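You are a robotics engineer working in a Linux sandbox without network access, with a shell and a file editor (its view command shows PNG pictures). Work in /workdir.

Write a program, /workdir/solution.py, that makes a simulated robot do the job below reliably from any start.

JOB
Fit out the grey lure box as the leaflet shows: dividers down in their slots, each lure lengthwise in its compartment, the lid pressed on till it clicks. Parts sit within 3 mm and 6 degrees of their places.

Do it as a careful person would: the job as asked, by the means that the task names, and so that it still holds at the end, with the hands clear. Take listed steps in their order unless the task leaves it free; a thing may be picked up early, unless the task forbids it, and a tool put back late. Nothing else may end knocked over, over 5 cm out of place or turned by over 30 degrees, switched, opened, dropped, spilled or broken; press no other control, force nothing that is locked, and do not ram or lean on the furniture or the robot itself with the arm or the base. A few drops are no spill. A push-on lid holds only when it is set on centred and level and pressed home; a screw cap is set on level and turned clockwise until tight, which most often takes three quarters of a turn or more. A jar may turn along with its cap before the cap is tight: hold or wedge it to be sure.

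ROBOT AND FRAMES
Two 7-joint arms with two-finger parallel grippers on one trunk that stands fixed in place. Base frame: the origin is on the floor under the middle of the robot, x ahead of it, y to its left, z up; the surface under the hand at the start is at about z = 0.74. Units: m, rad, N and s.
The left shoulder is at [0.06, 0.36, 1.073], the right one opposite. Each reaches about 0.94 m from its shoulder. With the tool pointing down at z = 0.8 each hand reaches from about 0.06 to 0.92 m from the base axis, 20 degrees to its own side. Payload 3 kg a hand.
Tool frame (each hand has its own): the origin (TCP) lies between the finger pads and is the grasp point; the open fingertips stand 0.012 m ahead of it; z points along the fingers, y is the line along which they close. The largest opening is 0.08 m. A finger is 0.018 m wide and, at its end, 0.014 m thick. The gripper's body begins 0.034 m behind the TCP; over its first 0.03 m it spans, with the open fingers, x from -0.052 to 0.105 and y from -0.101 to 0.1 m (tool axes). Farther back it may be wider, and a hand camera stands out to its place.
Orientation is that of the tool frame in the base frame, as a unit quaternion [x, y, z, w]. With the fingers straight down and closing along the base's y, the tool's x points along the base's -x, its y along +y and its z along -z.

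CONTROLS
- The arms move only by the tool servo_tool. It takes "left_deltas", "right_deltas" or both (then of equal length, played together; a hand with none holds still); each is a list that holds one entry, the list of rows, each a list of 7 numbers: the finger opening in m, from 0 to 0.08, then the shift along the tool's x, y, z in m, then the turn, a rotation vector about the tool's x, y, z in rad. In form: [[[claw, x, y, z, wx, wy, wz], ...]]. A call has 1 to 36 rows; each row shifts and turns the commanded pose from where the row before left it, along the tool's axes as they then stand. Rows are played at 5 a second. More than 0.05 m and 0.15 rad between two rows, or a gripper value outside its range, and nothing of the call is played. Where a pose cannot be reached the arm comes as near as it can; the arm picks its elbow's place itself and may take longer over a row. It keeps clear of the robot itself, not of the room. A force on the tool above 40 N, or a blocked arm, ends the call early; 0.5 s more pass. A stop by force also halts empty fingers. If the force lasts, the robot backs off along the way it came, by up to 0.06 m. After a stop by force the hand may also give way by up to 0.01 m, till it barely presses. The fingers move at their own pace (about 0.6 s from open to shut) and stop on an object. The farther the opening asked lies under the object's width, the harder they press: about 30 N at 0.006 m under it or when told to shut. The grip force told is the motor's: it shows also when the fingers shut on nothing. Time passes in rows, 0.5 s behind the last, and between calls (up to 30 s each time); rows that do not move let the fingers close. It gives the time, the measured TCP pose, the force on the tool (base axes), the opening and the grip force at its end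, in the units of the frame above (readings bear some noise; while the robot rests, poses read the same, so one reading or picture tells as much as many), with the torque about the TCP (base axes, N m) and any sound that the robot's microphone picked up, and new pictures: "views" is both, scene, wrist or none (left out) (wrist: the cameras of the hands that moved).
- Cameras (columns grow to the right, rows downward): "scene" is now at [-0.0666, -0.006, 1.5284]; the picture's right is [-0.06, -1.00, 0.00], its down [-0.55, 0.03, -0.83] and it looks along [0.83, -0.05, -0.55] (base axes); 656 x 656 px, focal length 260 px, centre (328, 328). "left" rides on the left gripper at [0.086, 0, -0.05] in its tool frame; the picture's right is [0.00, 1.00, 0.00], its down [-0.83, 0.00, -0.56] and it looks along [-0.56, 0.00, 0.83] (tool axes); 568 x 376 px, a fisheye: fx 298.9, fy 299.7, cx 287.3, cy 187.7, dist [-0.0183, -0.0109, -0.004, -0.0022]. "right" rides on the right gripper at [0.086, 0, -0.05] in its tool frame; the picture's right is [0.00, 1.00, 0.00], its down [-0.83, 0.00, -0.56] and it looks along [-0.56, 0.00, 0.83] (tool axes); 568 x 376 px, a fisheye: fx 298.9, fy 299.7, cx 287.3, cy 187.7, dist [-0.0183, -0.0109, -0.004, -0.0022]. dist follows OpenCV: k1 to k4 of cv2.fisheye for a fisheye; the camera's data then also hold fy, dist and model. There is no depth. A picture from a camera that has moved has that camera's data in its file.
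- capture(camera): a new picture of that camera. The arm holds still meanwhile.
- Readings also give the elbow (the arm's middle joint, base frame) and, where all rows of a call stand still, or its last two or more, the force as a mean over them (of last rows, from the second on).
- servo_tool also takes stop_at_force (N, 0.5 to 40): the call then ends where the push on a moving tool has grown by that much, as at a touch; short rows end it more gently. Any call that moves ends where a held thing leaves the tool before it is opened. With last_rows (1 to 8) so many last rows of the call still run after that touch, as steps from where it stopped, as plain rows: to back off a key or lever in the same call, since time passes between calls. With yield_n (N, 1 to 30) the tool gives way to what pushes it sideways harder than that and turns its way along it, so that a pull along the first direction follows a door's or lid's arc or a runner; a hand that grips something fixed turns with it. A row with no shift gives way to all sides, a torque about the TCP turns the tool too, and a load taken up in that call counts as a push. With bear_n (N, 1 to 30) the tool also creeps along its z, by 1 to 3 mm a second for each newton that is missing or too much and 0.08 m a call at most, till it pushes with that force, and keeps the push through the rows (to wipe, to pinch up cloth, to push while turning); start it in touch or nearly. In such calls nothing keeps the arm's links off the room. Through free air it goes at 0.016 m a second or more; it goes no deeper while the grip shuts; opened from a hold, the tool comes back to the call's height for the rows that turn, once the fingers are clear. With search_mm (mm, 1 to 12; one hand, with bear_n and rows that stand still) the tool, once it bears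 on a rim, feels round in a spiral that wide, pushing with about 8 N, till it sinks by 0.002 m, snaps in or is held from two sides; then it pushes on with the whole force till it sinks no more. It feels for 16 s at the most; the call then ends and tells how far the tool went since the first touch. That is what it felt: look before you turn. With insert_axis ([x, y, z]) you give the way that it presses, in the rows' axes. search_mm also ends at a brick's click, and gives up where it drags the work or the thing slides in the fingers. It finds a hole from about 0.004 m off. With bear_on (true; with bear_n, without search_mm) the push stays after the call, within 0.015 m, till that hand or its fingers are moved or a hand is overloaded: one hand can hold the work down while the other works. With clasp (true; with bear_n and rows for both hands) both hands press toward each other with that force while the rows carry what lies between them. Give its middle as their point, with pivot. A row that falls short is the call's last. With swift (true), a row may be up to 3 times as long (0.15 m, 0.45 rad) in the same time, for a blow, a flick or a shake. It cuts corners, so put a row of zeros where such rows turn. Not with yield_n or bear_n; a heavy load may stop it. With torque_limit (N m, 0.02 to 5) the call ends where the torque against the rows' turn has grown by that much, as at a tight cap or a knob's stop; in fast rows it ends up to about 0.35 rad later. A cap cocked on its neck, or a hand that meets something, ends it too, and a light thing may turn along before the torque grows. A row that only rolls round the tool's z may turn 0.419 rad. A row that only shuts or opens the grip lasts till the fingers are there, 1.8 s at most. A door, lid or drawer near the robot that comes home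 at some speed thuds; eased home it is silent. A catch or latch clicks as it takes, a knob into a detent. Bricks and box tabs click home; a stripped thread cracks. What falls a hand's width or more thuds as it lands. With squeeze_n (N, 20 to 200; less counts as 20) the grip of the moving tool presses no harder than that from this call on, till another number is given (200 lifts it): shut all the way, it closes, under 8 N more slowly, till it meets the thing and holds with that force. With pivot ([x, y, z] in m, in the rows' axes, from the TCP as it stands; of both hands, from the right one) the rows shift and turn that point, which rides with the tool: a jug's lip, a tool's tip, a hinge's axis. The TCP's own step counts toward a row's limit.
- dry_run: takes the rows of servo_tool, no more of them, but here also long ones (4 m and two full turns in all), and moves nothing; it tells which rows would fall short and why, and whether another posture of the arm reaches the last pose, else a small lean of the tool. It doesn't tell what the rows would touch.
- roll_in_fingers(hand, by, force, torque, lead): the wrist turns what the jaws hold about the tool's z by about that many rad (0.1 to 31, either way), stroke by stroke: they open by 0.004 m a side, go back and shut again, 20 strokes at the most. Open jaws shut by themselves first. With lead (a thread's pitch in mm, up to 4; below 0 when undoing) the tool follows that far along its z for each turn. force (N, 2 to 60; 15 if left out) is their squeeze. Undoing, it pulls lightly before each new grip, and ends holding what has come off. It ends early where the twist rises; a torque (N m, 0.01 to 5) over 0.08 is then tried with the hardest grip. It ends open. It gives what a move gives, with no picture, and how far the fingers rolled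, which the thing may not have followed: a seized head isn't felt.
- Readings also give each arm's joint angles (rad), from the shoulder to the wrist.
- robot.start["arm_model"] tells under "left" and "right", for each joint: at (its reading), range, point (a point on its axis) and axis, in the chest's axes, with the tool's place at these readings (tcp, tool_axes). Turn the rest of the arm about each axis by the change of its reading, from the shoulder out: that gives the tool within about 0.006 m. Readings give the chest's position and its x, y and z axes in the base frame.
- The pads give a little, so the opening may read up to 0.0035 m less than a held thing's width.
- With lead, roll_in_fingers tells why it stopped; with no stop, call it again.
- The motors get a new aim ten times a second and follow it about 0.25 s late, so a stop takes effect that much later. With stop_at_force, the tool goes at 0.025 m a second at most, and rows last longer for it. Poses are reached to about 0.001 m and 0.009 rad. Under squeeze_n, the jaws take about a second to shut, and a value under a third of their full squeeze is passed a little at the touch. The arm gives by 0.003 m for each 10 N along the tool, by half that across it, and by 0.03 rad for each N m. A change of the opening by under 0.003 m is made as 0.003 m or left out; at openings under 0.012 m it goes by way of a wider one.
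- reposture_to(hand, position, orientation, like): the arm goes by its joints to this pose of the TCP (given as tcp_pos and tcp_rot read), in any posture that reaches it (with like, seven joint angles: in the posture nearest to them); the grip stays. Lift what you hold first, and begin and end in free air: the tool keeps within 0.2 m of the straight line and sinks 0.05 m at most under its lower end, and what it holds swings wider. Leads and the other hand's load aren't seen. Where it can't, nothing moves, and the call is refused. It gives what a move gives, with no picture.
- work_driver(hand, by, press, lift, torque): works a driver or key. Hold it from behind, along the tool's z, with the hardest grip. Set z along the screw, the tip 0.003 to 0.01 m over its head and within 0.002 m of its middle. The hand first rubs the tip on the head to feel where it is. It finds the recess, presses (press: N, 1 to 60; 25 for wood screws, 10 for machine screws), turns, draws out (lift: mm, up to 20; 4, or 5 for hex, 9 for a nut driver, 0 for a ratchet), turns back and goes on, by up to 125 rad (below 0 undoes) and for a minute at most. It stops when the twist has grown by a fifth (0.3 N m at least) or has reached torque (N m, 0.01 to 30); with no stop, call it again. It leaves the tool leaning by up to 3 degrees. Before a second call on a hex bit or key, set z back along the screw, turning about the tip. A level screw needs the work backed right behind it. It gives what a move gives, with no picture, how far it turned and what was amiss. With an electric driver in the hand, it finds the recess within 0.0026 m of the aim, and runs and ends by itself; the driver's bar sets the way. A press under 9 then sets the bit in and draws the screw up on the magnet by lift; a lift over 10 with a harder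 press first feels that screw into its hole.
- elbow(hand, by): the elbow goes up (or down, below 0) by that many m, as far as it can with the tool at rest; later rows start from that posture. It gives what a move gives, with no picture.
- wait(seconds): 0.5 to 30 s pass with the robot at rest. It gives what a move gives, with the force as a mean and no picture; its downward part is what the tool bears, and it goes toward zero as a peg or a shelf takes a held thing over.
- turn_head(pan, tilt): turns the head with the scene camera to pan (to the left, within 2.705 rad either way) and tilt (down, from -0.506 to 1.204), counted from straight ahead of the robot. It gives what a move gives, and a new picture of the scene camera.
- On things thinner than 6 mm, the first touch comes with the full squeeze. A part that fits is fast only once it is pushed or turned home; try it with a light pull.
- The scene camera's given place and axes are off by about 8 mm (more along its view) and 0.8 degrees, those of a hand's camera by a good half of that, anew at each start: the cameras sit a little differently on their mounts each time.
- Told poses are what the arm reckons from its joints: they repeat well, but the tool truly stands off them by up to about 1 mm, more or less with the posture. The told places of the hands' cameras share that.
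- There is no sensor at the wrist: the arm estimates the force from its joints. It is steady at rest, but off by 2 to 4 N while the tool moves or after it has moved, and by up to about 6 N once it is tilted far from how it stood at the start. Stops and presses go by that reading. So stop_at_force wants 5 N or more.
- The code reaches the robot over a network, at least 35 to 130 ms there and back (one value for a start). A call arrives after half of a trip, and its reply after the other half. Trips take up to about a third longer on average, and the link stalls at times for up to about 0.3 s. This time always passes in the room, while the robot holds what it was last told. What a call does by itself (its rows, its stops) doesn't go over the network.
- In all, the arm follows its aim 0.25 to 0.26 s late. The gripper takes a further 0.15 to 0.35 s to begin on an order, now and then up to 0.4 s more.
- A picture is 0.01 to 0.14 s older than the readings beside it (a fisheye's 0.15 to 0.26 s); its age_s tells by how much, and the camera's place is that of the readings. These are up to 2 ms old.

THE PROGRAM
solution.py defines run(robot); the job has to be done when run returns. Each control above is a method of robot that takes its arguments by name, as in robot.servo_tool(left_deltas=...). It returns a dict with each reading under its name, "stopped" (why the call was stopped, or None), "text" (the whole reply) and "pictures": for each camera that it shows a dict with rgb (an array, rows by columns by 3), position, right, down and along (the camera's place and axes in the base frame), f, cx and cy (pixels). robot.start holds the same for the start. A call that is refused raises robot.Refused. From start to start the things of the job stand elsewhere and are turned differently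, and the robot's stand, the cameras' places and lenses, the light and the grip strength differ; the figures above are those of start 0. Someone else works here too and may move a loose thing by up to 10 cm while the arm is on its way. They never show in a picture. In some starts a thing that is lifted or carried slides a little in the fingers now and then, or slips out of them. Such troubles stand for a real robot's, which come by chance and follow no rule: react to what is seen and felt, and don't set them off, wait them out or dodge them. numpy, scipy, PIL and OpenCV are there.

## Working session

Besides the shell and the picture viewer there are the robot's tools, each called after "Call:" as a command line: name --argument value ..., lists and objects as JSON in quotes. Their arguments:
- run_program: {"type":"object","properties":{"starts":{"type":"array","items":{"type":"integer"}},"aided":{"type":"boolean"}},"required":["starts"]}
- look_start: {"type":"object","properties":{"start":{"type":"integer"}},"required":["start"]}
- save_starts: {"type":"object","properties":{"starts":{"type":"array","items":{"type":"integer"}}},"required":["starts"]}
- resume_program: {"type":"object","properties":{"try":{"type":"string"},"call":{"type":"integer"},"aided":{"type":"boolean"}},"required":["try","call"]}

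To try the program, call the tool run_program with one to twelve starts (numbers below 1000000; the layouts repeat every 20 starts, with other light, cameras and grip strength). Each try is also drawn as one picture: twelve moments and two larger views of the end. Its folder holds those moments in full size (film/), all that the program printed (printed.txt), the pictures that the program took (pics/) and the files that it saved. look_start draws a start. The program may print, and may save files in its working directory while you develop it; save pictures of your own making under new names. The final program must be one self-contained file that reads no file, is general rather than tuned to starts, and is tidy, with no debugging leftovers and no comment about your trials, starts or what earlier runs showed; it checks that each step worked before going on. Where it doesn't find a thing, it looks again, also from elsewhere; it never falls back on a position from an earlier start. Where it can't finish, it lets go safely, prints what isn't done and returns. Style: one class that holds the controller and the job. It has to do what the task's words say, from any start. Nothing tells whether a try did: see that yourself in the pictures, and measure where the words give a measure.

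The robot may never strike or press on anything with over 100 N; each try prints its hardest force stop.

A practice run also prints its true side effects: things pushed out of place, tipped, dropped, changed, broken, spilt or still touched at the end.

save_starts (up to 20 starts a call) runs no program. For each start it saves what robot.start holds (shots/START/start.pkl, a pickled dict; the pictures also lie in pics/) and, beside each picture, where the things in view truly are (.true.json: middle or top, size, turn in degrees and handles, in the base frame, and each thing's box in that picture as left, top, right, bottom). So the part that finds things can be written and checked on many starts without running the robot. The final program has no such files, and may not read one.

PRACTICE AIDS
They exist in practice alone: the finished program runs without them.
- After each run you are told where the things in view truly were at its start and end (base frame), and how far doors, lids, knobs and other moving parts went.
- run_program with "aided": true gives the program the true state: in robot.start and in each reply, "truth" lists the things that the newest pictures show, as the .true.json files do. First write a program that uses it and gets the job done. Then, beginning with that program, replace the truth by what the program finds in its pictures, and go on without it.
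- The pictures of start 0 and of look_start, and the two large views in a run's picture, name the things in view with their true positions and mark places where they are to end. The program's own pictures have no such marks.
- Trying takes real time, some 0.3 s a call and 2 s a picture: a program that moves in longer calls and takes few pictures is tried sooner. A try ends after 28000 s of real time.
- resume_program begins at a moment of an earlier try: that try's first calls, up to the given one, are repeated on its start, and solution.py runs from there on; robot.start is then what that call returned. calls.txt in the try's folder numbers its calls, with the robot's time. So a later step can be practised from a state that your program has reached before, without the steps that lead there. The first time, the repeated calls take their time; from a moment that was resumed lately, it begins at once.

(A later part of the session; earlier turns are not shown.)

```bash
cd /workdir && cat src/d_pic.py src/e_find.py
```

```text
    # ------------------------------------------------------------------ pictures

    def told_mount(self, hand):
        """The camera's place and rotation vector in the tool frame, as the robot tells them."""
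        picture, pose = self.reading["pictures"][hand], self.pose(hand)
        axes = self.axes(pose).T @ np.array([picture[key] for key in ("right", "down", "along")]).T
        return np.r_[self.to_tool(pose, picture["position"]), Rotation.from_matrix(axes).as_rotvec()]

    def look(self):
        """Takes a picture with the working hand, which must be at rest."""
        picture = self.robot.capture(camera=self.hand)["pictures"][self.hand]
        rgb = cv2.GaussianBlur(np.asarray(picture["rgb"], np.float32), (0, 0), 0.6)
        view = SimpleNamespace(hand=self.hand, lens=picture, pose=self.pose(), gap=self.gap(),
                               rgb=rgb * self.balance.get(self.hand, np.float32(1)), maps={})
        view.open = self.open_field(view)
        return view

    def open_field(self, view):
        """The mask of the pixels that neither the lens's edge nor a finger hides."""
        rows, columns = view.rgb.shape[:2]
        mask = np.zeros((rows, columns), np.float32)
        cv2.circle(mask, (int(view.lens["cx"]), int(view.lens["cy"])), int(view.lens["f"]), 1, -1)
        mask[:3] = mask[-8:] = mask[:, :3] = mask[:, -3:] = 0
        pad = self.grid([-10, 10], [0, 17], [-7, 10])
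        shank = np.r_[self.grid([-10, 10], [9, 17], [-6]), self.grid([-12, 12], [25, 40], [-34])]
        for side in (1, -1):
            for block in (pad, shank):
                points = (block * MM + [0, view.gap / 2, 0]) * [1, side, 1]
                pixels = self.project(view, self.from_tool(view.pose, points))
                cv2.fillConvexPoly(mask, cv2.convexHull(np.rint(pixels).astype(np.int32)), 0)
        return mask

    def to_camera(self, view, points, mount=None):
        mount = self.mount[view.hand] if mount is None else mount
        return (self.to_tool(view.pose, points) - mount[:3]) @ cv2.Rodrigues(mount[3:])[0]

    def project(self, view, points, mount=None):
        """The pixels at which the fisheye shows points of the base frame."""
        seen, lens = self.to_camera(view, points, mount), view.lens
        radius = np.maximum(np.hypot(seen[..., 0], seen[..., 1]), 1e-9)
        angle = np.minimum(np.arctan2(radius, seen[..., 2]), 1.4)
        scale = angle * np.polyval([*lens["dist"][::-1], 1], angle ** 2) / radius
        return seen[..., :2] * scale[..., None] * [lens["f"], lens["fy"]] + [lens["cx"], lens["cy"]]

    @staticmethod
    def sample(image, pixels):
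        spots = np.ascontiguousarray(pixels.reshape(len(pixels), -1, 2), np.float32)
        values = cv2.remap(image, spots, None, cv2.INTER_LINEAR, borderMode=cv2.BORDER_REPLICATE)
        return values.reshape(pixels.shape[:-1] + image.shape[2:])

    def colour_map(self, view, name):
        """Per pixel: how much it is of a paint, how warm or how red an orange it is, or its blue."""
        if name not in view.maps:
            (red, green, blue), top = view.rgb.transpose(2, 0, 1), view.rgb.max(-1)
            hues = cv2.cvtColor(view.rgb, cv2.COLOR_RGB2HSV)[..., 0]
            if name == "warmth":
                result = (red - blue) / (red + blue + 10)
            elif name == "redness":
                result = (red - green) / (red + green + 10) * (np.abs(hues - 22) < 10)
            elif name == "rim":
                result = np.log(blue + 8)
            elif name == "black":
                usual = np.median(top[view.open > 0])
                warmth = np.clip(self.colour_map(view, "warmth"), 0, 0.15)
                colour = np.clip((top - view.rgb.min(-1)) / (top + 10) - 0.25, 0, 0.3)
                result = np.clip(np.log((usual + 8) / (top + 8)) - 4 * warmth - 4 * colour + 0.2, -0.5, 2)
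            else:
                hue, spread, least, full = self.PAINTS[name]
                off = self.wrap(hues - hue, 360)
                saturation = (top - view.rgb.min(-1)) / (top + 8)
                result = np.clip((saturation - least) / (full - least), 0, 1) * np.exp(-(off / spread) ** 4)
            view.maps[name] = result.astype(np.float32)
        return view.maps[name]

    def plan_view(self, view, frame, size, step):
        """A level grid of points about a frame, with their pixels and whether they are in sight."""
        xs, ys = (np.arange(-side / 2, side / 2, step) for side in size)
        points = self.place(frame, self.grid(xs, ys, [0])).reshape(len(xs), len(ys), 3)
        pixels = self.project(view, points)
        return points, pixels, self.sample(view.open, pixels) > 0.5

    # ------------------------------------------------------------------ fitting edges

    def cross_lines(self, view, points, ahead, outside):
        """The pixels of points on edges, and the edges' normals in the picture towards outside."""
        pixels = self.project(view, points)
        along = self.project(view, ahead) - pixels
        normals = along[:, ::-1] * [1, -1] / np.maximum(np.linalg.norm(along, axis=1), 1e-9)[:, None]
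        flip = np.sign(((self.project(view, outside) - pixels) * normals).sum(1))
        return pixels, normals * flip[:, None]

    def slopes(self, image, pixels, normals, reach, span):
        """The slope of an image across each edge, every quarter pixel, averaged along the edge."""
        offsets = np.arange(-reach - 3, reach + 3.01, 0.25)[:, None, None]
        sweep = np.linspace(-span, span, 5)[:, None] * (normals[:, None, None, ::-1] * [1, -1])
        spots = pixels[:, None, None] + offsets * normals[:, None, None] + sweep
        return 4 * gaussian_filter1d(self.sample(image, spots).mean(2), 2.5, axis=1, order=1)[:, 12:-12]

    def strongest(self, view, score, least, points, pixels, normals, in_sight=None):
        """Picks the best peak across each edge and keeps the edges that have a clear one."""
        best = np.clip(score.argmax(1), 1, score.shape[1] - 2)
        before, peak, after = (score[np.arange(len(best)), best + step] for step in (-1, 0, 1))
        fine = np.clip((before - after) / np.minimum(2 * (before - 2 * peak + after), -1e-9), -1, 1)
        offset = (best + fine - (score.shape[1] - 1) / 2) / 4
        if in_sight is None:
            in_sight = self.sample(view.open, pixels[None])[0] > 0.5
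        keep = in_sight & (peak > least) & (peak >= np.maximum(before, after))
        return SimpleNamespace(view=view, points=points[keep], normals=normals[keep],
                               pixels=(pixels + normals * offset[:, None])[keep], tried=in_sight.sum())

    def misfit(self, edges, points, mount=None):
        return ((self.project(edges.view, points, mount) - edges.pixels) * edges.normals).sum(1)

    @staticmethod
    def solve(misfit, guess, prior, spread, noise):
        """Robust least squares; a value with no spread stays at its prior."""
        spread = np.asarray(spread, float)
        free = spread > 0

        def values(steps):
            result = np.array(prior, float)
            result[free] += steps * spread[free]
            return result

        def cost(steps):
            errors = misfit(values(steps)) / noise
            return np.r_[np.sign(errors) * np.sqrt(np.log1p(errors ** 2)), steps]

        return values(least_squares(cost, (guess - prior)[free] / spread[free], max_nfev=12).x)

    # ------------------------------------------------------------------ cameras

    def finger_marks(self, gap):
        """Points on the dark pads' edges in the tool frame, with the ways along and across them."""
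        marks = ([((9, 10.2, z), (0, 0, 1), (0, 1, 0)) for z in (-2, 1, 4, 6)]
                 + [((9, y, 8.5), (0, 1, 0), (0, 0, 1)) for y in (4, 6, 8)]
                 + [((x, 10, -6.2), (1, 0, 0), (0, 0, -1)) for x in (-5, -1, 3, 6)])
        marks = np.array(marks) * MM
        marks[:, 0, 1] += gap / 2
        return np.r_[marks, marks * [1, -1, 1]].transpose(1, 0, 2)

    def finger_edges(self, view, reach):
        points, along, across = self.finger_marks(view.gap)
        pixels, normals = self.cross_lines(
            view, *(self.from_tool(view.pose, p) for p in (points, points + along, points + across)))
        score = self.slopes(view.rgb.mean(-1), pixels, normals, reach, 2)
        return self.strongest(view, score, 3, points, pixels, normals, np.ones(len(points), bool))

    def place_camera(self, view):
        """Finds where the camera sits from the open fingers, and its white balance from their grey."""
        points, _, across = self.finger_marks(view.gap)
        shifts = self.grid(*[np.arange(-14, 14.1) * MM] * 3)[:, None]
        shade = np.log(view.rgb.mean(-1) + 8)
        light, dark = (self.sample(shade, self.project(view, self.from_tool(view.pose, p - shifts)))
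                       for p in (points + across, points - across))
        contrast = np.sqrt(np.maximum(light - dark, 0)).sum(1)
        self.mount[view.hand][:3] += shifts[contrast.argmax(), 0]
        grey = self.grid([9 * MM], np.array([-1, 1]) * (view.gap / 2 + 12.7 * MM), np.arange(-3, 7) * MM)
        colour = self.sample(view.rgb, self.project(view, self.from_tool(view.pose, grey))[None])[0].mean(0)
        self.balance[view.hand] = colour.mean() / colour

    def refine_camera(self, views, box):
        """Fits the camera's mount to the fingers and to the level rim of the box."""
        hand = views[0].hand
        prior = np.r_[self.mount[hand], np.tile(box, len(views))]
        spread = np.r_[[5 * MM] * 3, [0.6 * DEG] * 3, [20 * MM, 20 * MM, 2 * MM, 5 * DEG] * len(views)]
        state = prior
        for reach in (8, 4, 2, 2):
            rims = [self.rim_edges(view, pose, reach) for view, pose in zip(views, state[6:].reshape(-1, 4))]
            fingers = [self.finger_edges(view, reach) for view in views]

            def misfit(values):
                return np.concatenate(
                    [self.misfit(edges, self.place(pose, edges.points), values[:6])
                     for edges, pose in zip(rims, values[6:].reshape(-1, 4))]
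                    + [self.misfit(edges, self.from_tool(edges.view.pose, edges.points), values[:6])
                       for edges in fingers])

            state = self.solve(misfit, state, prior, spread, reach / 5)
            self.mount[hand] = state[:6].copy()

    # ------------------------------------------------------------------ seeing the box

    def rim_edges(self, view, box, reach):
        """Finds the tops of the box's walls, which show as light bands."""
        lengthwise = self.grid([-self.RIM_X, -self.RIB_X, self.RIB_X, self.RIM_X],
                               np.outer([-1, 1], [12, 23, 46, 56, 69, 82, 95]).ravel() * MM, [0])
        ends = self.grid(np.add.outer([-44.5, 0, 44.5], [-12, -4, 4, 12]).ravel() * MM,
                         [-self.RIM_Y, self.RIM_Y], [0])
        points = np.r_[lengthwise, ends]
        across = np.repeat([[1, 0, 0], [0, 1, 0]], [len(lengthwise), len(ends)], axis=0)
        half = across * np.where(np.abs(points[:, :1]) == self.RIB_X, 1.25 * MM, 1.0 * MM)
        pixels, normals = self.cross_lines(
            view, *(self.place(box, p) for p in (points, points + half[:, [1, 0, 2]], points + half)))
        rise, fall = (side * self.slopes(self.colour_map(view, "rim"),
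                                         self.project(view, self.place(box, points - side * half)),
                                         normals, reach, 4) for side in (1, -1))
        score = rise + fall + 2 * np.sqrt(np.maximum(rise, 0) * np.maximum(fall, 0))
        in_sight = self.sample(view.open, pixels[None])[0] > 0.5
        in_sight[len(lengthwise):] &= in_sight[len(lengthwise):].sum() >= 8
        return self.strongest(view, score, 0.05, points, pixels, normals, in_sight)

    def fit_box(self, view, guess):
        """The box's pose near a guess, or None where the picture doesn't bear it out."""
        box = guess
        for reach in (14, 6, 3, 2):
            edges = self.rim_edges(view, box, reach)
            box = self.solve(lambda pose: self.misfit(edges, self.place(pose, edges.points)),
                             box, guess, [10 * MM, 10 * MM, 2 * MM, 5 * DEG], reach / 5)
        good = np.abs(self.misfit(edges, self.place(box, edges.points))) < 1
        ends = np.abs(edges.points[:, 1]) == self.RIM_Y
        return box if good[ends].sum() >= 4 and good.sum() > max(0.55 * edges.tried, 15) else None

    def shows_dividers(self, view):
        """Tells whether a divider shows in its slot: a sign that the box has not been moved."""
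        face = self.grid([-12, 0, 12], [0], [0, 5, 10]) * MM
        faces = np.array([self.place(self.slot_pose(slot), face) for slot in self.SLOTS])
        paint = self.sample(self.colour_map(view, "orange") * view.open, self.project(view, faces))
        return paint.mean(1).max() > 0.1

    def spot_box(self, view):
        """Searches a whole picture for a grey patch on the board that fits the box's rim."""
        step = 3 * MM
        frame = np.array([0.6, 0, self.RIM - self.BOX[2] / 2, 0])
        points, pixels, in_sight = self.plan_view(view, frame, (0.8, 1.2), step)
        warmth = np.clip(self.sample(self.colour_map(view, "warmth"), pixels), 0, 0.1)
        warmth = np.where(in_sight, warmth, 0.05).astype(np.float32)
        span = np.arange(-55, 56) * step
        window = self.grid(span, span, [0]).reshape(len(span), len(span), 3)
        turns, scores = np.arange(-90, 90, 4) * DEG, []
        for turn in turns:
            inner, gap, outer = (self.covers(np.array([0, 0, 0, turn]), self.BOX, window, margin * MM)
                                 for margin in (0, 12, 30))
            ring = outer & ~gap
            scores.append(cv2.filter2D(warmth, -1, (ring / ring.sum() - inner / inner.sum()).astype(np.float32)))
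        scores = np.array(scores)
        for _ in range(3):
            turn, row, column = np.unravel_index(scores.argmax(), scores.shape)
            guess = np.r_[points[row, column, :2], self.RIM, turns[turn]]
            for nudge in self.grid([0, -1, 1], [0, -1, 1], [0]) * 12 * MM:
                box = self.fit_box(view, guess + np.r_[nudge, 0])
                if box is not None:
                    return box
            scores[:, np.linalg.norm(points[..., :2] - guess[:2], axis=-1) < 0.05] = -1
        return None

    def spot_board(self, view):
        """The pose of the board's top: the rectangle that holds most of the colour round the box."""
        step, fits = 2 * MM, []
        for turn in np.arange(-12, 12.1) * DEG:
            frame = np.r_[self.box[:2], self.TABLE + self.BOARD[2], self.box[3] + turn]
            points, pixels, in_sight = self.plan_view(view, frame, self.BOARD[:2] + 0.35, step)
            warmth = self.sample(self.colour_map(view, "warmth"), pixels)
            ring = self.covers(self.box, self.BOX, points, 0.03) & ~self.covers(self.box, self.BOX, points, 0.015)
            alike = np.abs(warmth / np.median(warmth[ring]) - 1) < 0.6
            score = cv2.blur(np.where(alike, 1.0, -1.0) * in_sight, np.rint(self.BOARD[1::-1] / step).astype(int),
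                             borderType=cv2.BORDER_CONSTANT)
            fits.append((score.max(), np.r_[points.reshape(-1, 3)[score.argmax()], frame[3]]))
        return max(fits, key=lambda fit: fit[0])[1]

    # ------------------------------------------------------------------ seeing the loose parts

    def outline(self, view, part, pose):
        """Points of a part that lie on its outline in the picture, with their pixels and normals."""
        seen = self.to_camera(view, self.place(pose, part.points))
        flat = (seen[:, :2] / np.maximum(seen[:, 2:], 1e-3)).astype(np.float32)
        hull = cv2.convexHull(flat, returnPoints=False)[:, 0]
        hull = np.r_[hull, hull[0]]
        run = np.r_[0, np.cumsum(np.linalg.norm(np.diff(flat[hull], axis=0), axis=1))]
        marks = (np.arange(72) + 0.5) / 72 * run[-1]
        points, ahead = (np.stack([np.interp(at, run, axis) for axis in part.points[hull].T], 1)
                         for at in (marks, marks + run[-1] / 500))
        shown = points[:, 2] > part.hidden
        points, ahead = points[shown], ahead[shown]
        return (points, *self.cross_lines(view, *(self.place(pose, p) for p in (points, ahead, points * 1.1))))

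    def contrast(self, view, part, pose, width):
        """How much more of the part's paint lies just inside its outline than just outside."""
        _, pixels, normals = self.outline(view, part, pose)
        in_sight = self.sample(view.open, pixels[None])[0] > 0.5
        steps = np.array([-1, -0.5, 0.5, 1])[:, None, None] * width
        paint = self.sample(self.colour_map(view, part.paint), pixels + steps * normals)
        return np.clip(paint[:2].mean(0) - paint[2:].mean(0), -0.3, 0.8)[in_sight].sum() / max(in_sight.sum(), 24)

    def fit_part(self, view, part, guess, spread=(15 * MM, 15 * MM, 0, 20 * DEG)):
        """Fits a part's outline near a guess; gives the pose and the share of the outline that fits."""
        pose = guess
        for reach in (10, 6, 3, 3):
            points, pixels, normals = self.outline(view, part, pose)
            score = -self.slopes(self.colour_map(view, part.paint), pixels, normals, reach, 1)
            edges = self.strongest(view, score, 0.05, points, pixels, normals)
            pose = self.solve(lambda value: self.misfit(edges, self.place(value, edges.points)),
                              pose, guess, spread, reach / 4)
        errors = self.misfit(edges, self.place(pose, edges.points))
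        return pose, np.exp(-(errors / 1.5) ** 2).sum() / max(edges.tried, 24)

    def spot_parts(self, view, part, ground, size, field):
        """The poses of all such parts on a level rectangle and in a mask of pixels, surest first."""
        step = 1.5 * MM
        points, pixels, _ = self.plan_view(view, ground + [0, 0, part.middle, 0], size, step)
        mask = self.sample(self.colour_map(view, part.paint) * field, pixels) > 0.5
        mask = cv2.morphologyEx(mask.astype(np.uint8), cv2.MORPH_CLOSE, np.ones((3, 3), np.uint8))
        count, labels, stats, _ = cv2.connectedComponentsWithStats(mask)
        found = []
        for label in range(1, count):
            if not 0.25 * np.prod(part.size[:2]) < stats[label, cv2.CC_STAT_AREA] * step ** 2 < 0.004:
                continue
            middle = points[labels == label].mean(0)
            guesses = [np.r_[middle, turn] for turn in np.arange(-90, 90, 12) * DEG]
            guess = max(guesses, key=lambda pose: self.contrast(view, part, pose, 5))
            pose, share = max((self.fit_part(view, part, guess + [0, 0, 0, turn]) for turn in (0, np.pi)),
                              key=lambda fit: fit[1])
            contrast = self.contrast(view, part, pose, 4)
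            if share > part.least_share and contrast > 0.3 and share + contrast > part.least_score:
                found.append((share + contrast, pose))
        return [pose for _, pose in sorted(found, key=lambda fit: -fit[0])]

    def loose_parts(self, view, name):
        """The poses of the parts of that name which are seen on the board round the box."""
        part = self.parts[name]
        edges = self.grid(*(np.linspace(-half, half, 9) for half in self.BOX[:2] / 2),
                          [0, -self.BOX[2]])
        box = np.rint(self.project(view, self.place(self.box, edges))).astype(np.int32)
        field = cv2.fillConvexPoly(view.open.copy(), cv2.convexHull(box), 0)
        found = self.spot_parts(view, part, self.board, self.BOARD[:2] + 0.04, field)
        if name == "lid":
            found = [pose for pose in found if self.covers(self.board, self.BOARD, pose[:3], -0.02)]
            if self.over_box("lid", 0.05):
                rim = self.box - [0, 0, self.LID_SKIRT / 2, 0]
                found += self.spot_parts(view, part, rim, self.BOX[:2], view.open)
        if name == "black" and "lid" in self.seen:
            found = [pose for pose in found
                     if not self.covers(self.seen["lid"], self.HANDLE, pose[:3], 0.01)]
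        if name in self.LURES:
            found = [self.fit_part(view, part, pose + [0, 0, self.LID[2], 0])[0]
                     if self.on_lid(pose) else pose for pose in found]
        return found

    def stray_divider(self, view):
        """The pose and size, seen from above, of a divider that is neither racked nor in its slot.

        Its longer side lies along x, and the rounded corners of its foot at -y.
        """
        field = view.open.copy()
        for pose in self.racked + [*map(self.slot_pose, self.filled)]:
            corners = self.corners(self.DIVIDER + np.array([18, 6, 4]) * MM)
            pixels = self.project(view, self.place(pose, corners))
            cv2.fillConvexPoly(field, cv2.convexHull(np.rint(pixels).astype(np.int32)), 0)
        step, level = 0.5 * MM, self.board + [0, 0, self.DIVIDER[1], 0]
        points, pixels, _ = self.plan_view(view, level, self.BOARD[:2] + 0.04, step)
        wooden = sum(self.covers(place, self.RACK_PLACE, points, 0.015) for place in self.rack) > 0
        mask = self.sample(self.colour_map(view, "redness") * field, pixels) > 0.15 + 0.07 * wooden
        mask = cv2.morphologyEx(mask.astype(np.uint8), cv2.MORPH_OPEN, np.ones((5, 5), np.uint8))
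        _, labels, stats, _ = cv2.connectedComponentsWithStats(mask)
        areas = np.r_[0, stats[1:, cv2.CC_STAT_AREA]] * step ** 2
        if areas.max() < 100 * MM ** 2:
            return None
        patch = points[labels == areas.argmax()]
        middle, size, turn = cv2.minAreaRect((patch[:, :2] / MM).astype(np.float32))
        pose = np.r_[np.array(middle) * MM, level[2], (turn + 90 * (size[0] < size[1])) * DEG]
        x, y = self.local(pose, patch)[:, :2].T
        sharpness = [sum((side * x + end * y).max() for side in (1, -1)) for end in (1, -1)]
        pose[3] += np.pi * np.argmax(sharpness)
        return pose, np.sort(size)[::-1] * MM

    def packed_lure(self, view, name):
        """The pose of a lure in its compartment, or None if it isn't there."""
        part, goal = self.parts[name], self.goal_of(name)
        if name == "black":
            return self.packed_black_lure(view, part, goal)
        floor = goal - [0, 0, part.middle, 0]
        found = self.spot_parts(view, part, floor, (part.size[0] + 0.03, 0.05), view.open)
        return found[0] if found else None

    def is_belly_up(self, view, name, pose):
        """Tells whether a lure shows its pale belly on top."""
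        size = self.parts[name].size
        top = self.grid(np.linspace(-0.1, 0.2, 7) * size[0], np.arange(-3, 4) * MM, [size[2] / 2])
        pixels = self.project(view, self.place(pose, top))[None]
        return name != "black" and self.sample(self.colour_map(view, name), pixels).mean() < 0.4

    def packed_black_lure(self, view, part, goal):
        """It hardly shows among the shadows, so it is found by its eye and then by any edges."""
        points, pixels, _ = self.plan_view(view, goal + [0, 0, self.CRANKBAIT_EYE[2], 0], (0.064, 0.036), 0.5 * MM)
        paint = cv2.GaussianBlur(self.sample(self.colour_map(view, "eye") * view.rgb[..., 1], pixels), (0, 0), 3)
        if paint.max() < 15:
            return None
        eye = points.reshape(-1, 3)[paint.argmax()]
        heading = goal[3] + np.pi * (self.local(goal, eye)[0] < 0)
        poses = [np.r_[self.place(np.r_[eye, yaw], -self.CRANKBAIT_EYE), yaw]
                 for yaw in heading + np.arange(-30, 31, 2) * DEG]
        shifts = self.grid(np.arange(-1.5, 1.6, 0.5), np.arange(-2, 6.1, 0.5), [0]) * MM
        return self.trace_part(view, part, poses, shifts)

    def trace_part(self, view, part, poses, shifts):
        """Of these poses and shifts, the pose whose outline follows light or dark edges best."""
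        shade = np.log(view.rgb.max(-1) + 8)
        slope = np.dstack([cv2.Sobel(shade, cv2.CV_32F, *order) / 8 for order in ((1, 0), (0, 1))])
        fits = []
        for pose in poses:
            points, _, normals = self.outline(view, part, pose)
            slopes = self.sample(slope, self.project(view, self.place(pose, points + shifts[:, None])))
            across, along = (np.abs((slopes * way).sum(-1)) for way in (normals, normals[:, ::-1] * [1, -1]))
            score = np.tanh(np.maximum(across - along, 0) / 0.05).mean(1)
            fits.append((score.max(), np.r_[self.place(pose, shifts[score.argmax()]), pose[3]]))
        return max(fits, key=lambda fit: fit[0])[1]

    def divider_foot(self, view, depth):
        """The middle of the held divider's lower edge in the tool frame, from its rounded corner."""
        xs, ys = np.arange(-10, 10, 0.1) * MM, np.arange(-4, 4.1, 0.2) * MM
        corner = self.grid(xs + self.DIVIDER_CORNER, ys, [depth]).reshape(len(xs), len(ys), 3)
        colour = self.sample(view.rgb, self.project(view, self.from_tool(view.pose, corner)))
        paint = np.maximum(colour[..., 0] - colour[..., 2], 0)
        end = gaussian_filter1d(paint.max(1), 5, order=1).argmin()
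        across = (paint[max(end - 40, 0):end + 1] ** 2).sum(0)
        return np.array([xs[end], across @ ys / max(across.sum(), 1e-6), depth])

    # ------------------------------------------------------------------ looking for things

    def look_at(self, spot, height, back, pitch=0.0):
        """Takes a picture from so high over a spot and so far towards the robot."""
        pose = np.array([0, 0, 0, 0, pitch, 0])
        pose[:3] = spot[:3] + [-back, 0, height] - self.from_tool(pose, self.mount[self.hand][:3])
        self.go(self.within_reach(pose))
        return self.look()

    def look_into_box(self, spot):
        """Looks steeply down at a spot in the box, and notes where the box is."""
        view = self.look_at(self.at_height(self.RIM, spot), 0.12, 0.03, 12 * DEG)
        self.see_box(view)
        return view

    def see_box(self, view):
        box = self.fit_box(view, self.at_height(self.RIM, self.box))
        if box is None:
            raise RuntimeError("the box is not where it was last seen")
        self.box = box

    def find_box(self):
        """Finds the box from high up; gives that picture. On first use it calibrates the camera."""
        self.opening[self.hand] = 0.08
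        spots = [] if self.box is None else [self.box[:2]]
        for spot in spots + [(0.48, 0.05), (0.58, -0.1), (0.58, 0.2), (0.4, -0.15), (0.4, 0.25)]:
            view = self.look_at(np.r_[spot, self.RIM], 0.29, 0.15)
            fresh = self.hand not in self.balance
            if fresh:
                self.place_camera(view)
                view = self.look()
            box = self.spot_box(view)
            if box is not None:
                break
        else:
            raise RuntimeError("the box is not in sight")
        self.box = box
        if self.hand not in self.calibrated:
            views = [self.look_at(box, 0.15, 0.07, 12 * DEG), self.look_at(box, 0.13, 0.14, -12 * DEG),
                     self.look_at(box, 0.29, 0.14)]
            self.refine_camera(views, box)
            self.calibrated.add(self.hand)
            view = views[-1]
            self.see_box(view)
        return view

    def note_parts(self, view, spot, radius):
        """Notes where a picture shows the lid and the loose lures, so far round a spot."""
        for name in ["lid", *self.LURES]:
            for pose in self.loose_parts(view, name)[:1]:
                if np.linalg.norm((pose - spot)[:2]) < radius:
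                    self.seen[name] = pose

    def look_closely(self, name):
        """Looks steeply down at the place where a loose part was last seen; gives its pose or None."""
        aside = 0.06 if name == "divider" else 0
        for _ in range(3):
            spot = self.seen[name]
            self.use(spot)
            view = self.look_at(spot + [0, aside * self.SIDE[self.hand], 0, 0], 0.17, 0.06, 8 * DEG)
            self.note_parts(view, spot, 0.18)
            found = self.loose_parts(view, name)
            if not found:
                return None
            self.seen[name] = min(found, key=lambda pose: np.linalg.norm((pose - spot)[:2]))
            if np.linalg.norm((self.seen[name] - spot)[:2]) < 0.05:
                return self.seen[name]
        return None

    def find(self, name):
        """Looks for a loose part where it was last seen, then from higher up all over the board.

        A part that is nowhere on the board is next looked for at the box.
        """
        if name in self.seen and self.look_closely(name) is not None:
            return self.seen[name]
        for spot in self.place(self.board, self.grid([0, 0.1], [0, -0.22, 0.22], [0])):
            self.use(spot)
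            for pose in self.loose_parts(self.look_at(spot, 0.28, 0.12), name)[:2]:
                self.seen[name] = pose
                if self.look_closely(name) is not None:
                    return self.seen[name]
        self.seen[name] = self.box.copy()
        raise RuntimeError(f"no loose {name} is in sight")
```

```bash
cd /workdir && cat src/f_hand.py src/f_stray.py
```

```text
    # ------------------------------------------------------------------ handling parts

    def grasp_pose(self, part, pose):
        """The hand's pose that grips a part across its length."""
        return np.r_[self.place(pose, part.grip), self.easy_yaw(pose[3]), 0, 0]

    def pick_up(self, name, pose):
        """Steers the hand over a part and grips it; gives the part's pose as it was last seen."""
        part = self.parts[name]
        self.opening[self.hand] = part.opening
        grasp = self.grasp_pose(part, pose)
        for _ in range(4):
            if not self.clears_leaflet(grasp):
                raise RuntimeError(f"the {name} lies too near the leaflet")
            self.go(self.at_height(max(grasp[2] + 0.05, self.CLEAR), grasp))
            view = self.look()
            pose, share = self.fit_part(view, part, pose)
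            if share < 0.3 or self.contrast(view, part, pose, 4) < 0.25:
                raise RuntimeError(f"the {name} is not where it was last seen")
            grasp = self.grasp_pose(part, pose)
            off = np.abs(grasp - view.pose)
            if np.hypot(*off[:2]) < 3 * MM and off[3] < 3 * DEG:
                break
        else:
            raise RuntimeError(f"the hand does not get over the {name}")
        if name == "divider":
            self.move(grasp, 15 * MM, stop_at_force=8)
        else:
            self.touch_down(grasp, 1 * MM)
        if self.pose()[2] > grasp[2] + (2 * MM if name == "divider" else 14 * MM):
            raise RuntimeError(f"the fingers met something on their way to the {name}")
        pose[2] += (self.pose()[2] - grasp[2]) * (name != "divider")
        self.set_fingers(0)
        self.taken_from[self.hand] = self.pose()
        if not part.gaps[0] < self.gap() < part.gaps[1]:
            raise RuntimeError(f"the fingers missed the {name}")
        return pose

    def seat_in_hand(self, view, part, expected, slides=(0,)):
        """Fits a held part, which may have slid so far along the fingers' x.

        Its seat is its middle in the tool frame and its yaw against the hand's.
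        """
        fits = []
        for slide in slides:
            guess = self.from_tool(view.pose, expected[:3] + [slide, 0, 0])
            pose, share = self.fit_part(view, part, np.r_[guess, view.pose[3] + expected[3]])
            fits.append((share + self.contrast(view, part, pose, 4) - 6 * abs(slide), pose))
        pose = max(fits, key=lambda fit: fit[0])[1]
        return np.r_[self.to_tool(view.pose, pose[:3]), expected[3]]

    def carry(self, name, goal):
        """Moves a held part; if it gets lost, it is next looked for under the hand."""
        stop = self.move(goal)
        if not self.holding():
            self.seen[name] = np.r_[self.pose()[:2], self.seen[name][2:]]
            raise RuntimeError(f"the {name} left the fingers")
        if stop:
            raise RuntimeError(stop)

    def release(self):
        self.set_fingers(self.gap() + 12 * MM)

    def withdraw(self):
        """Sets whatever a hand holds down where it was taken, and parks both hands."""
        for hand in (self.OTHER[self.hand], self.hand):
            self.hand = hand
            if self.holding() and hand in self.taken_from:
                place = self.taken_from[hand]
                if np.linalg.norm((self.pose() - place)[:3]) > 5 * MM:
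                    height = max(self.pose()[2], place[2] + 0.05)
                    for pose in (self.pose(), place, place):
                        self.move(self.at_height(height, pose))
                    self.lower(place[2], 8)
                self.release()
            self.park()

    def way_to_compartment(self, name, yaw):
        """Poses to carry a lure through so that it passes over no other lure's compartment."""
        x, y = np.array(self.LURES[name][1]) * MM
        near, far, end = -0.09, 0.11, (self.BOX[1] + self.parts[name].size[0]) / 2 + 0.01

        def over(*spot):
            place = self.place(self.box, [*spot, 0])
            return self.within_reach(np.r_[place[:2], self.CLEAR, yaw, 0, 0])

        def cost(way):
            spots = self.local(self.box, np.array([self.pose(), *way])[:, :3])
            points = np.linspace(spots[:-1], spots[1:], 30)
            over_box = self.covers(np.zeros(4), self.BOX + [0.02, 2 * end - 0.01 - self.BOX[1], 0],
                                   points).mean(0)
            at_edge = (points[..., 0] < near + 0.02).mean(0)
            lengths = np.linalg.norm(np.diff(spots, axis=0), axis=1)
            return lengths @ (1 + 50 * over_box + 3 * at_edge) + 0.01 * len(way)

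        entry = over(far, y) if x > 0 else over(near, y) if y == 0 else over(x, np.sign(y) * end)
        corners = [over(side, way * end) for side in (near, far) for way in (1, -1)]
        ways = [[entry]] + [[one, entry] for one in corners]
        ways += [[one, other, entry] for one in corners for other in corners]
        return [*min(ways, key=cost), over(x, y)]

    # ------------------------------------------------------------------ pushing lures about

    def stroke(self, start, way, turn, lowest, highest):
        """Presses the shut fingertips on a thing and slides it, unless they touch above a height.

        Gives the hand's height at the touch, or None if they reach the lowest without one.
        """
        over = np.r_[start[:2], self.CLEAR, self.box[3] - turn / 2, 0, 0]
        self.opening[self.hand] = 0.0
        self.go(self.at_height(self.CLEAR + 0.02, over))
        touched = self.move(over, 15 * MM, stop_at_force=8) or self.lower(lowest, 5, 3 * MM)
        height = self.pose()[2]
        if touched and height < highest:
            self.move(self.pose() - [0, 0, 1.2 * MM, 0, 0, 0])
            self.move(self.pose() + np.r_[way[:2], 0, turn, 0, 0], 3 * MM, stop_at_force=15)
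        self.rise(self.CLEAR + 0.02)
        return height if touched else None

    def drag(self, name, pose, goal):
        """Slides a lure in the box to a pose.

        Gives how much higher than a lure on its side it felt, or None if it lay not there.
        """
        way = (goal - pose)[:3] * [1, 1, 0]
        start = pose[:3] + way * min(0.5, 5 * MM / max(np.linalg.norm(way), 1e-6))
        way = self.place(goal, self.local(pose, start)) - start
        top = pose[2] + self.parts[name].size[2] / 2 + self.FINGERTIP
        height = self.stroke(start, way, self.wrap(goal[3] - pose[3]), top - 6 * MM, top + 8 * MM)
        if height is not None and height >= top + 8 * MM:
            self.sweep(name)
            return None
        return height and height - top

    def roll_over(self, name, belly_up=True):
        """Strokes across a compartment to lay a lure on its side; tells whether it felt one."""
        goal = self.goal_of(name)
        start = self.place(goal, [0, 10 * MM if belly_up else -10 * MM, 0])
        return self.drag(name, np.r_[start, goal[3]], goal) is not None

    def sweep(self, name):
        """Pushes in from both ends of a compartment whatever stands out over the rim."""
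        goal = self.at_height(self.box[2] + 2.5 * MM, self.goal_of(name))
        for end in (-1, 1):
            contact = self.place(goal, [end * (self.parts[name].size[0] / 2 + 0.05), 0, 0])
            way = self.place(goal, [-end * 0.062, 0, 0]) - goal[:3]
            self.push(contact, way, 3 * MM)

    def push_pose(self, contact, way, opening):
        """Where a push begins: with the sides of both fingers, or with the back of shut ones."""
        ahead = way / np.linalg.norm(way)
        heading = np.arctan2(way[1], way[0])
        backs = opening == 0 and abs(ahead[1]) > abs(ahead[0])
        yaw = self.easy_yaw(heading + backs * np.pi / 2)
        return np.r_[contact - ahead * (13 + 6 * backs) * MM + [0, 0, self.FINGERTIP], yaw, 0, 0]

    def push(self, contact, way, opening):
        """Pushes along a level way a thing that the fingertips will touch at a point."""
        ahead = np.r_[way / np.linalg.norm(way), 0, 0, 0]
        start = self.push_pose(contact, way, opening)
        self.opening[self.hand] = opening
        for height in (self.CLEAR + 0.02, self.CLEAR):
            self.go(self.at_height(height, start))
        if self.lower(start[2], 6, 15 * MM):
            raise RuntimeError("the fingers met something before a push")
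        self.move(self.pose() + ahead * (np.linalg.norm(way) + 4 * MM), 5 * MM, stop_at_force=15)
        self.go(self.pose() - ahead * 3 * MM)
        self.rise(self.CLEAR + 0.02)

    def clears_leaflet(self, pose, margin=0.0):
        """Tells whether the gripper keeps off the leaflet, which leans back from behind the board."""
        body = self.from_tool(pose, self.grid([-0.052, 0.105], [-0.101, 0.101], [0]))
        return self.local(self.board, body)[:, 0].max() < self.BOARD[0] / 2 + 0.04 - margin

    def blocked(self, name, points, margin=0.0, fixtures=True):
        """Counts the points that lie over another loose part, or over the box or the rack."""
        sizes = {other: part.size for other, part in self.parts.items()}
        if not self.on_lid(self.seen[name]):
            sizes["lid"] = self.LID
        things = [(pose, sizes[other]) for other, pose in self.seen.items()
                  if other not in (name, "divider")]
        if fixtures:
            things += [(self.box, self.BOX)] + [(pose, self.RACK_PLACE) for pose in self.rack]
        return sum(self.covers(pose, size, points, margin).sum() for pose, size in things)

    def has_room(self, name, pose, margin=0.0):
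        """Tells whether a hand could grip a lure in that pose and take it to its compartment."""
        part = self.parts[name]
        grasp = self.grasp_pose(part, pose)
        tips, shanks = (
            self.from_tool(grasp, self.grid([-0.01, 0, 0.01], np.linspace(-half, half, 9), [0]))
            for half in part.opening / 2 + np.array([15, 27]) * MM)
        stretch = min(self.stretch(hand, grasp, self.goal_of(name)) for hand in self.SIDE)
        return (stretch < self.FULL_REACH - margin and self.clears_leaflet(grasp, margin)
                and not self.covers(self.box, self.BOX, shanks, margin).any()
                and not self.blocked(name, tips, margin))

    def freeing_pushes(self, name, pose):
        """Pushes that bring a lure to where there is room for the hand, each with its cost."""
        part = self.parts[name]
        body = self.place(pose, part.points[::7] * 0.8)
        for ahead in np.array([[0, 1, 0], [0, -1, 0], [1, 0, 0], [-1, 0, 0]]):
            opening = part.size[0] / 4 * abs(ahead[1])
            contact = -ahead * part.size / 2 + [0, 0, 2 * MM - part.middle]
            heading = self.place(pose, ahead) - pose[:3]
            start = self.push_pose(self.place(pose, contact), heading, opening)
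            fingers = self.grid([-0.011, 0, 0.011], np.linspace(-1, 1, 7) * (opening / 2 + 0.018), [0])
            if self.blocked(name, self.from_tool(start, fingers)) or not self.clears_leaflet(start):
                continue
            for length in np.arange(8, 140, 3) * MM:
                way = heading * length
                if (not self.covers(self.board, self.BOARD, pose[:3] + way, -0.015)
                        or self.blocked(name, body + way) > self.blocked(name, body)):
                    break
                for margin in (10 * MM, 4 * MM):
                    if self.has_room(name, pose + np.r_[way, 0], margin):
                        # A lure that is pushed by its end swings round, so it goes in short pushes.
                        share = min(1, 0.04 / length) if ahead[0] else 1
                        yield (length * (1 + 2 * abs(ahead[0])) - 2 * margin,
                               self.place(pose, contact), way * share, opening)
                        break

    def make_room(self, name, pose):
        """Pushes a lure clear, or else the box a little away from it; tells whether it could."""
        self.use(pose)
        cost, *push = min(self.freeing_pushes(name, pose), key=lambda push: push[0], default=[np.inf])
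        beyond = self.local(self.box, pose[:3])[:2]
        clearance = np.abs(beyond) - self.BOX[:2] / 2
        if cost > 0.1 and clearance.max() < 45 * MM:
            outward = np.eye(3)[clearance.argmax()] * np.sign(beyond[clearance.argmax()])
            length = min(50 * MM - clearance.max(), 30 * MM)
            way = self.box[:3] - self.place(self.box, outward * length)
            if np.linalg.norm(self.box[:3] + way - self.box_home[:3]) < 35 * MM:
                self.push(self.place(self.box, outward * self.BOX / 2 - [0, 0, 10 * MM]), way, 0.08)
                self.find_box()
                return True
        if push:
            self.push(*push)
            self.seen[name] = pose + np.r_[push[1], 0]
        return bool(push)

    # ------------------------------------------------------------------ a divider that has fallen
    # It is first laid flat in a free place. From there one hand takes it by its edges and holds it
    # up, and the other takes it by its faces as it would from the rack.

    def find_stray(self):
        """Gives the pose and size of a fallen divider; None if none shows or it stands in the rack."""
        spot = self.at_height(self.board[2], self.seen["divider"])
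        aside = 0.08 * np.sign(self.box[1] - self.BOX[1] / 2 - spot[1])
        for aside, height, back in ((aside, 0.24, 0.06), (0, 0.14, 0.02), (0, 0.14, 0.02)):
            self.use(spot)
            view = self.look_at(spot + [0, aside, 0, 0], height, back, 12 * DEG)
            self.note_parts(view, spot, 0.15)
            if self.is_racked_again(view):
                return None
            stray = self.stray_divider(view)
            if stray is not None:
                spot = self.seen["divider"] = stray[0]
        return stray

    def is_racked_again(self, view):
        """Tells whether a divider stands in a place of the rack that was thought empty."""
        for pose in self.loose_parts(view, "divider"):
            now, before = (any(self.covers(place, [0.04, width], pose[:3]) for place in places)
                           for places, width in ((self.rack, 0.008), (self.racked, 0.04)))
            if now and not before:
                self.racked.insert(0, pose)
                return True
        return False

    def catches_fixtures(self, span):
        """Tells whether fingers that close over these points meet a wall or an upright divider."""
        walls = [(self.box + np.r_[self.place(self.box, [x, y, 0]) - self.box[:3], 0], size)
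                 for side in (1, -1) for x, y, size in (
                     (side * self.RIM_X, 0, [3 * MM, self.BOX[1]]),
                     (side * self.RIB_X, 0, [3 * MM, self.BOX[1]]),
                     (0, side * self.RIM_Y, [self.BOX[0], 3 * MM]))]
        upright = [(pose, self.DIVIDER) for pose in self.racked + [*map(self.slot_pose, self.filled)]]
        return any(self.covers(pose, size, span).any() for pose, size in walls + upright)

    def edge_grip(self, pose, size):
        """The least hindered grip on a fallen divider: its hindrance, its pose and its width."""
        corners = self.place(pose, self.corners(np.r_[size, 0]))
        grips = []
        for rank, yaw in enumerate(np.add.outer([pose[3], self.box[3]], [np.pi / 2, 0]).ravel()):
            middle = np.r_[pose[:2], self.board[2] + self.FINGERTIP, self.easy_yaw(yaw), 0, 0]
            breadth, width = np.ptp(self.to_tool(middle, corners)[:, :2], axis=0)
            span = self.grid(np.linspace(-0.01, 0.01, 9),
                             np.linspace(-1, 1, 41) * (width / 2 + 0.022), [0])
            for aside in np.linspace(-1, 1, 11) * (breadth / 2 + 4 * MM):
                grip = np.r_[self.from_tool(middle, [aside, 0, 0]), middle[3:]]
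                points = self.from_tool(grip, span)
                hindrance = self.blocked("divider", points, fixtures=False) + abs(aside) / MM + rank
                grips.append((np.inf if self.catches_fixtures(points) else hindrance, grip, width))
        return min(grips, key=lambda grip: grip[0])

    def shift_stray(self, pose, size):
        """Slides a fallen divider under the shut fingertips to where it can be gripped."""
        lengths = np.outer([15, 25, 35], [1, -1]).ravel() * MM
        ways = self.grid([0], lengths, [0])
        if not self.covers(self.box, self.BOX, pose[:3]):
            ways = np.r_[ways, self.grid(lengths, [0], [0])]
        ways = [way for way in self.place(self.box, ways) - self.box[:3]
                if not self.catches_fixtures(np.linspace(pose[:3], pose[:3] + way, 20))
                and self.edge_grip(pose + np.r_[way * 0.8, 0], size)[0] < np.inf]
        if not ways:
            raise RuntimeError("there is no room to grip the fallen divider")
        way = min(ways, key=np.linalg.norm)
        self.stroke(pose[:3] + way / 3, way, 0, self.board[2] + self.FINGERTIP, np.inf)

    def free_place(self, start):
        """A place on the board where a hand can lay a divider down and grip it from any side."""
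        span = np.linspace(-0.042, 0.042, 7)
        room = self.grid(span, span, [0])
        places = self.place(self.board, self.grid(np.arange(-0.1, 0.04, 0.01), np.arange(-0.33, 0.34, 0.01), [0]))
        places = [place for place in places if not self.blocked("divider", place + room)]
        if not places:
            raise RuntimeError("there is no free place for the fallen divider")
        return min(places, key=lambda place: min(self.stretch(hand, start, place) for hand in self.SIDE)
                   + 0.3 * np.linalg.norm(place[:2] - start[:2]))

    def take_stray(self, pose, size):
        """Takes a fallen divider on; gives how far its foot lies ahead of the TCP once it is held."""
        if self.OTHER[self.hand] not in self.calibrated:
            self.change_to(self.OTHER[self.hand])
            return None
        place = self.free_place(pose)
        self.use(pose, place)
        hindrance, grip, width = self.edge_grip(pose, size)
        if hindrance == np.inf:
            self.shift_stray(pose, size)
            return None
        self.opening[self.hand] = width + 12 * MM
        self.go(self.at_height(self.CLEAR + 0.02, grip))
        self.touch_down(grip, 0.5 * MM, self.RACK_PLACE[2])
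        self.set_fingers(0)
        self.taken_from[self.hand] = self.pose()
        if not self.holding() or self.gap() > width + 3 * MM:
            raise RuntimeError("the fingers missed the fallen divider")
        flat = np.abs(size - self.DIVIDER[[0, 2]]).max() < 2.5 * MM and self.pose()[2] < grip[2] + 2 * MM
        self.carry("divider", self.at_height(self.CLEAR + 0.025))
        if flat and np.allclose(grip[:2], pose[:2]) and abs(self.wrap(grip[3] - pose[3] - np.pi / 2)) < DEG:
            self.hand_over()
            return self.feel_depth()
        # Turned so far, a divider whose foot pointed the wrong way is next gripped the right way.
        down = np.r_[place[:2], self.board[2] + self.FINGERTIP + 2 * MM, -135 * DEG * self.SIDE[self.hand], 0, 0]
        self.carry("divider", self.at_height(self.pose()[2], down))
        self.move(down, 15 * MM, stop_at_force=5)
        self.release()
        self.seen["divider"] = np.r_[place, 0]
        self.rise(self.pose()[2] + 8 * MM)
        self.go(np.r_[self.from_tool(self.pose(), [0, 0.02, 0]), self.pose()[3:]])
        self.rise(self.CLEAR + 0.02)
        return None

    def hand_over(self):
        """Passes a divider, held by its edges with its foot to the camera, to the other hand's faces."""
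        giver, taker, side = self.hand, self.OTHER[self.hand], self.SIDE[self.hand]
        part = self.parts["divider"]
        offer = np.r_[self.place(self.box, [0, 0.1 * side, 0.12]), -90 * DEG * side, -75 * DEG, 0]
        self.carry("divider", np.r_[self.pose()[:2], offer[2:4], 0, 0])
        self.carry("divider", offer)
        middle = self.from_tool(self.pose(), [0, 0, self.FINGERTIP - 1 * MM])
        take = np.r_[middle, 0, 0, 37 * DEG * side]
        take[:3] = self.from_tool(take, [0, 0, -part.grip[2]])
        ahead = np.r_[self.from_tool(take, [0, 0, -0.06]), take[3:]]
        self.hand = taker
        self.opening[taker] = 26 * MM
        self.go(ahead - [0, 0.1 * side, 0, 0, 0, 0])
        for _ in range(2):
            self.go(ahead)
        if self.move(take, 10 * MM, stop_at_force=8):
            raise RuntimeError("the hands met in passing the divider")
        self.set_fingers(0)
        if not part.gaps[0] < self.gap() < part.gaps[1]:
            self.set_fingers(26 * MM)
            self.go(ahead)
            raise RuntimeError("the fingers missed the divider in the other hand")
        self.taken_from[taker] = self.grasp_pose(part, self.rack[0])
        self.hand = giver
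        self.release()
        self.go(np.r_[self.from_tool(offer, [0, 0, -0.08]), offer[3:]])
        self.go(np.r_[offer[0], offer[1] + 0.2 * side, offer[2] + 0.05, offer[3], 0, 0])
        self.park()
        self.hand = taker
        self.carry("divider", np.r_[take[:3], 0, 0, 0])

    def feel_depth(self):
        """Touches the held divider down on a wall of the box; gives how far ahead its foot lies."""
        wall = self.place(self.box, [-self.RIB_X, 0.07 * self.SIDE[self.hand], 0])
        self.carry("divider", np.r_[wall[:2], self.RIM + 0.04, self.box[3], 0, 0])
        if not self.lower(self.RIM + 15 * MM, 5, 1.5 * MM):
            raise RuntimeError("the divider's foot did not touch the box")
        return self.pose()[2] - self.RIM
```

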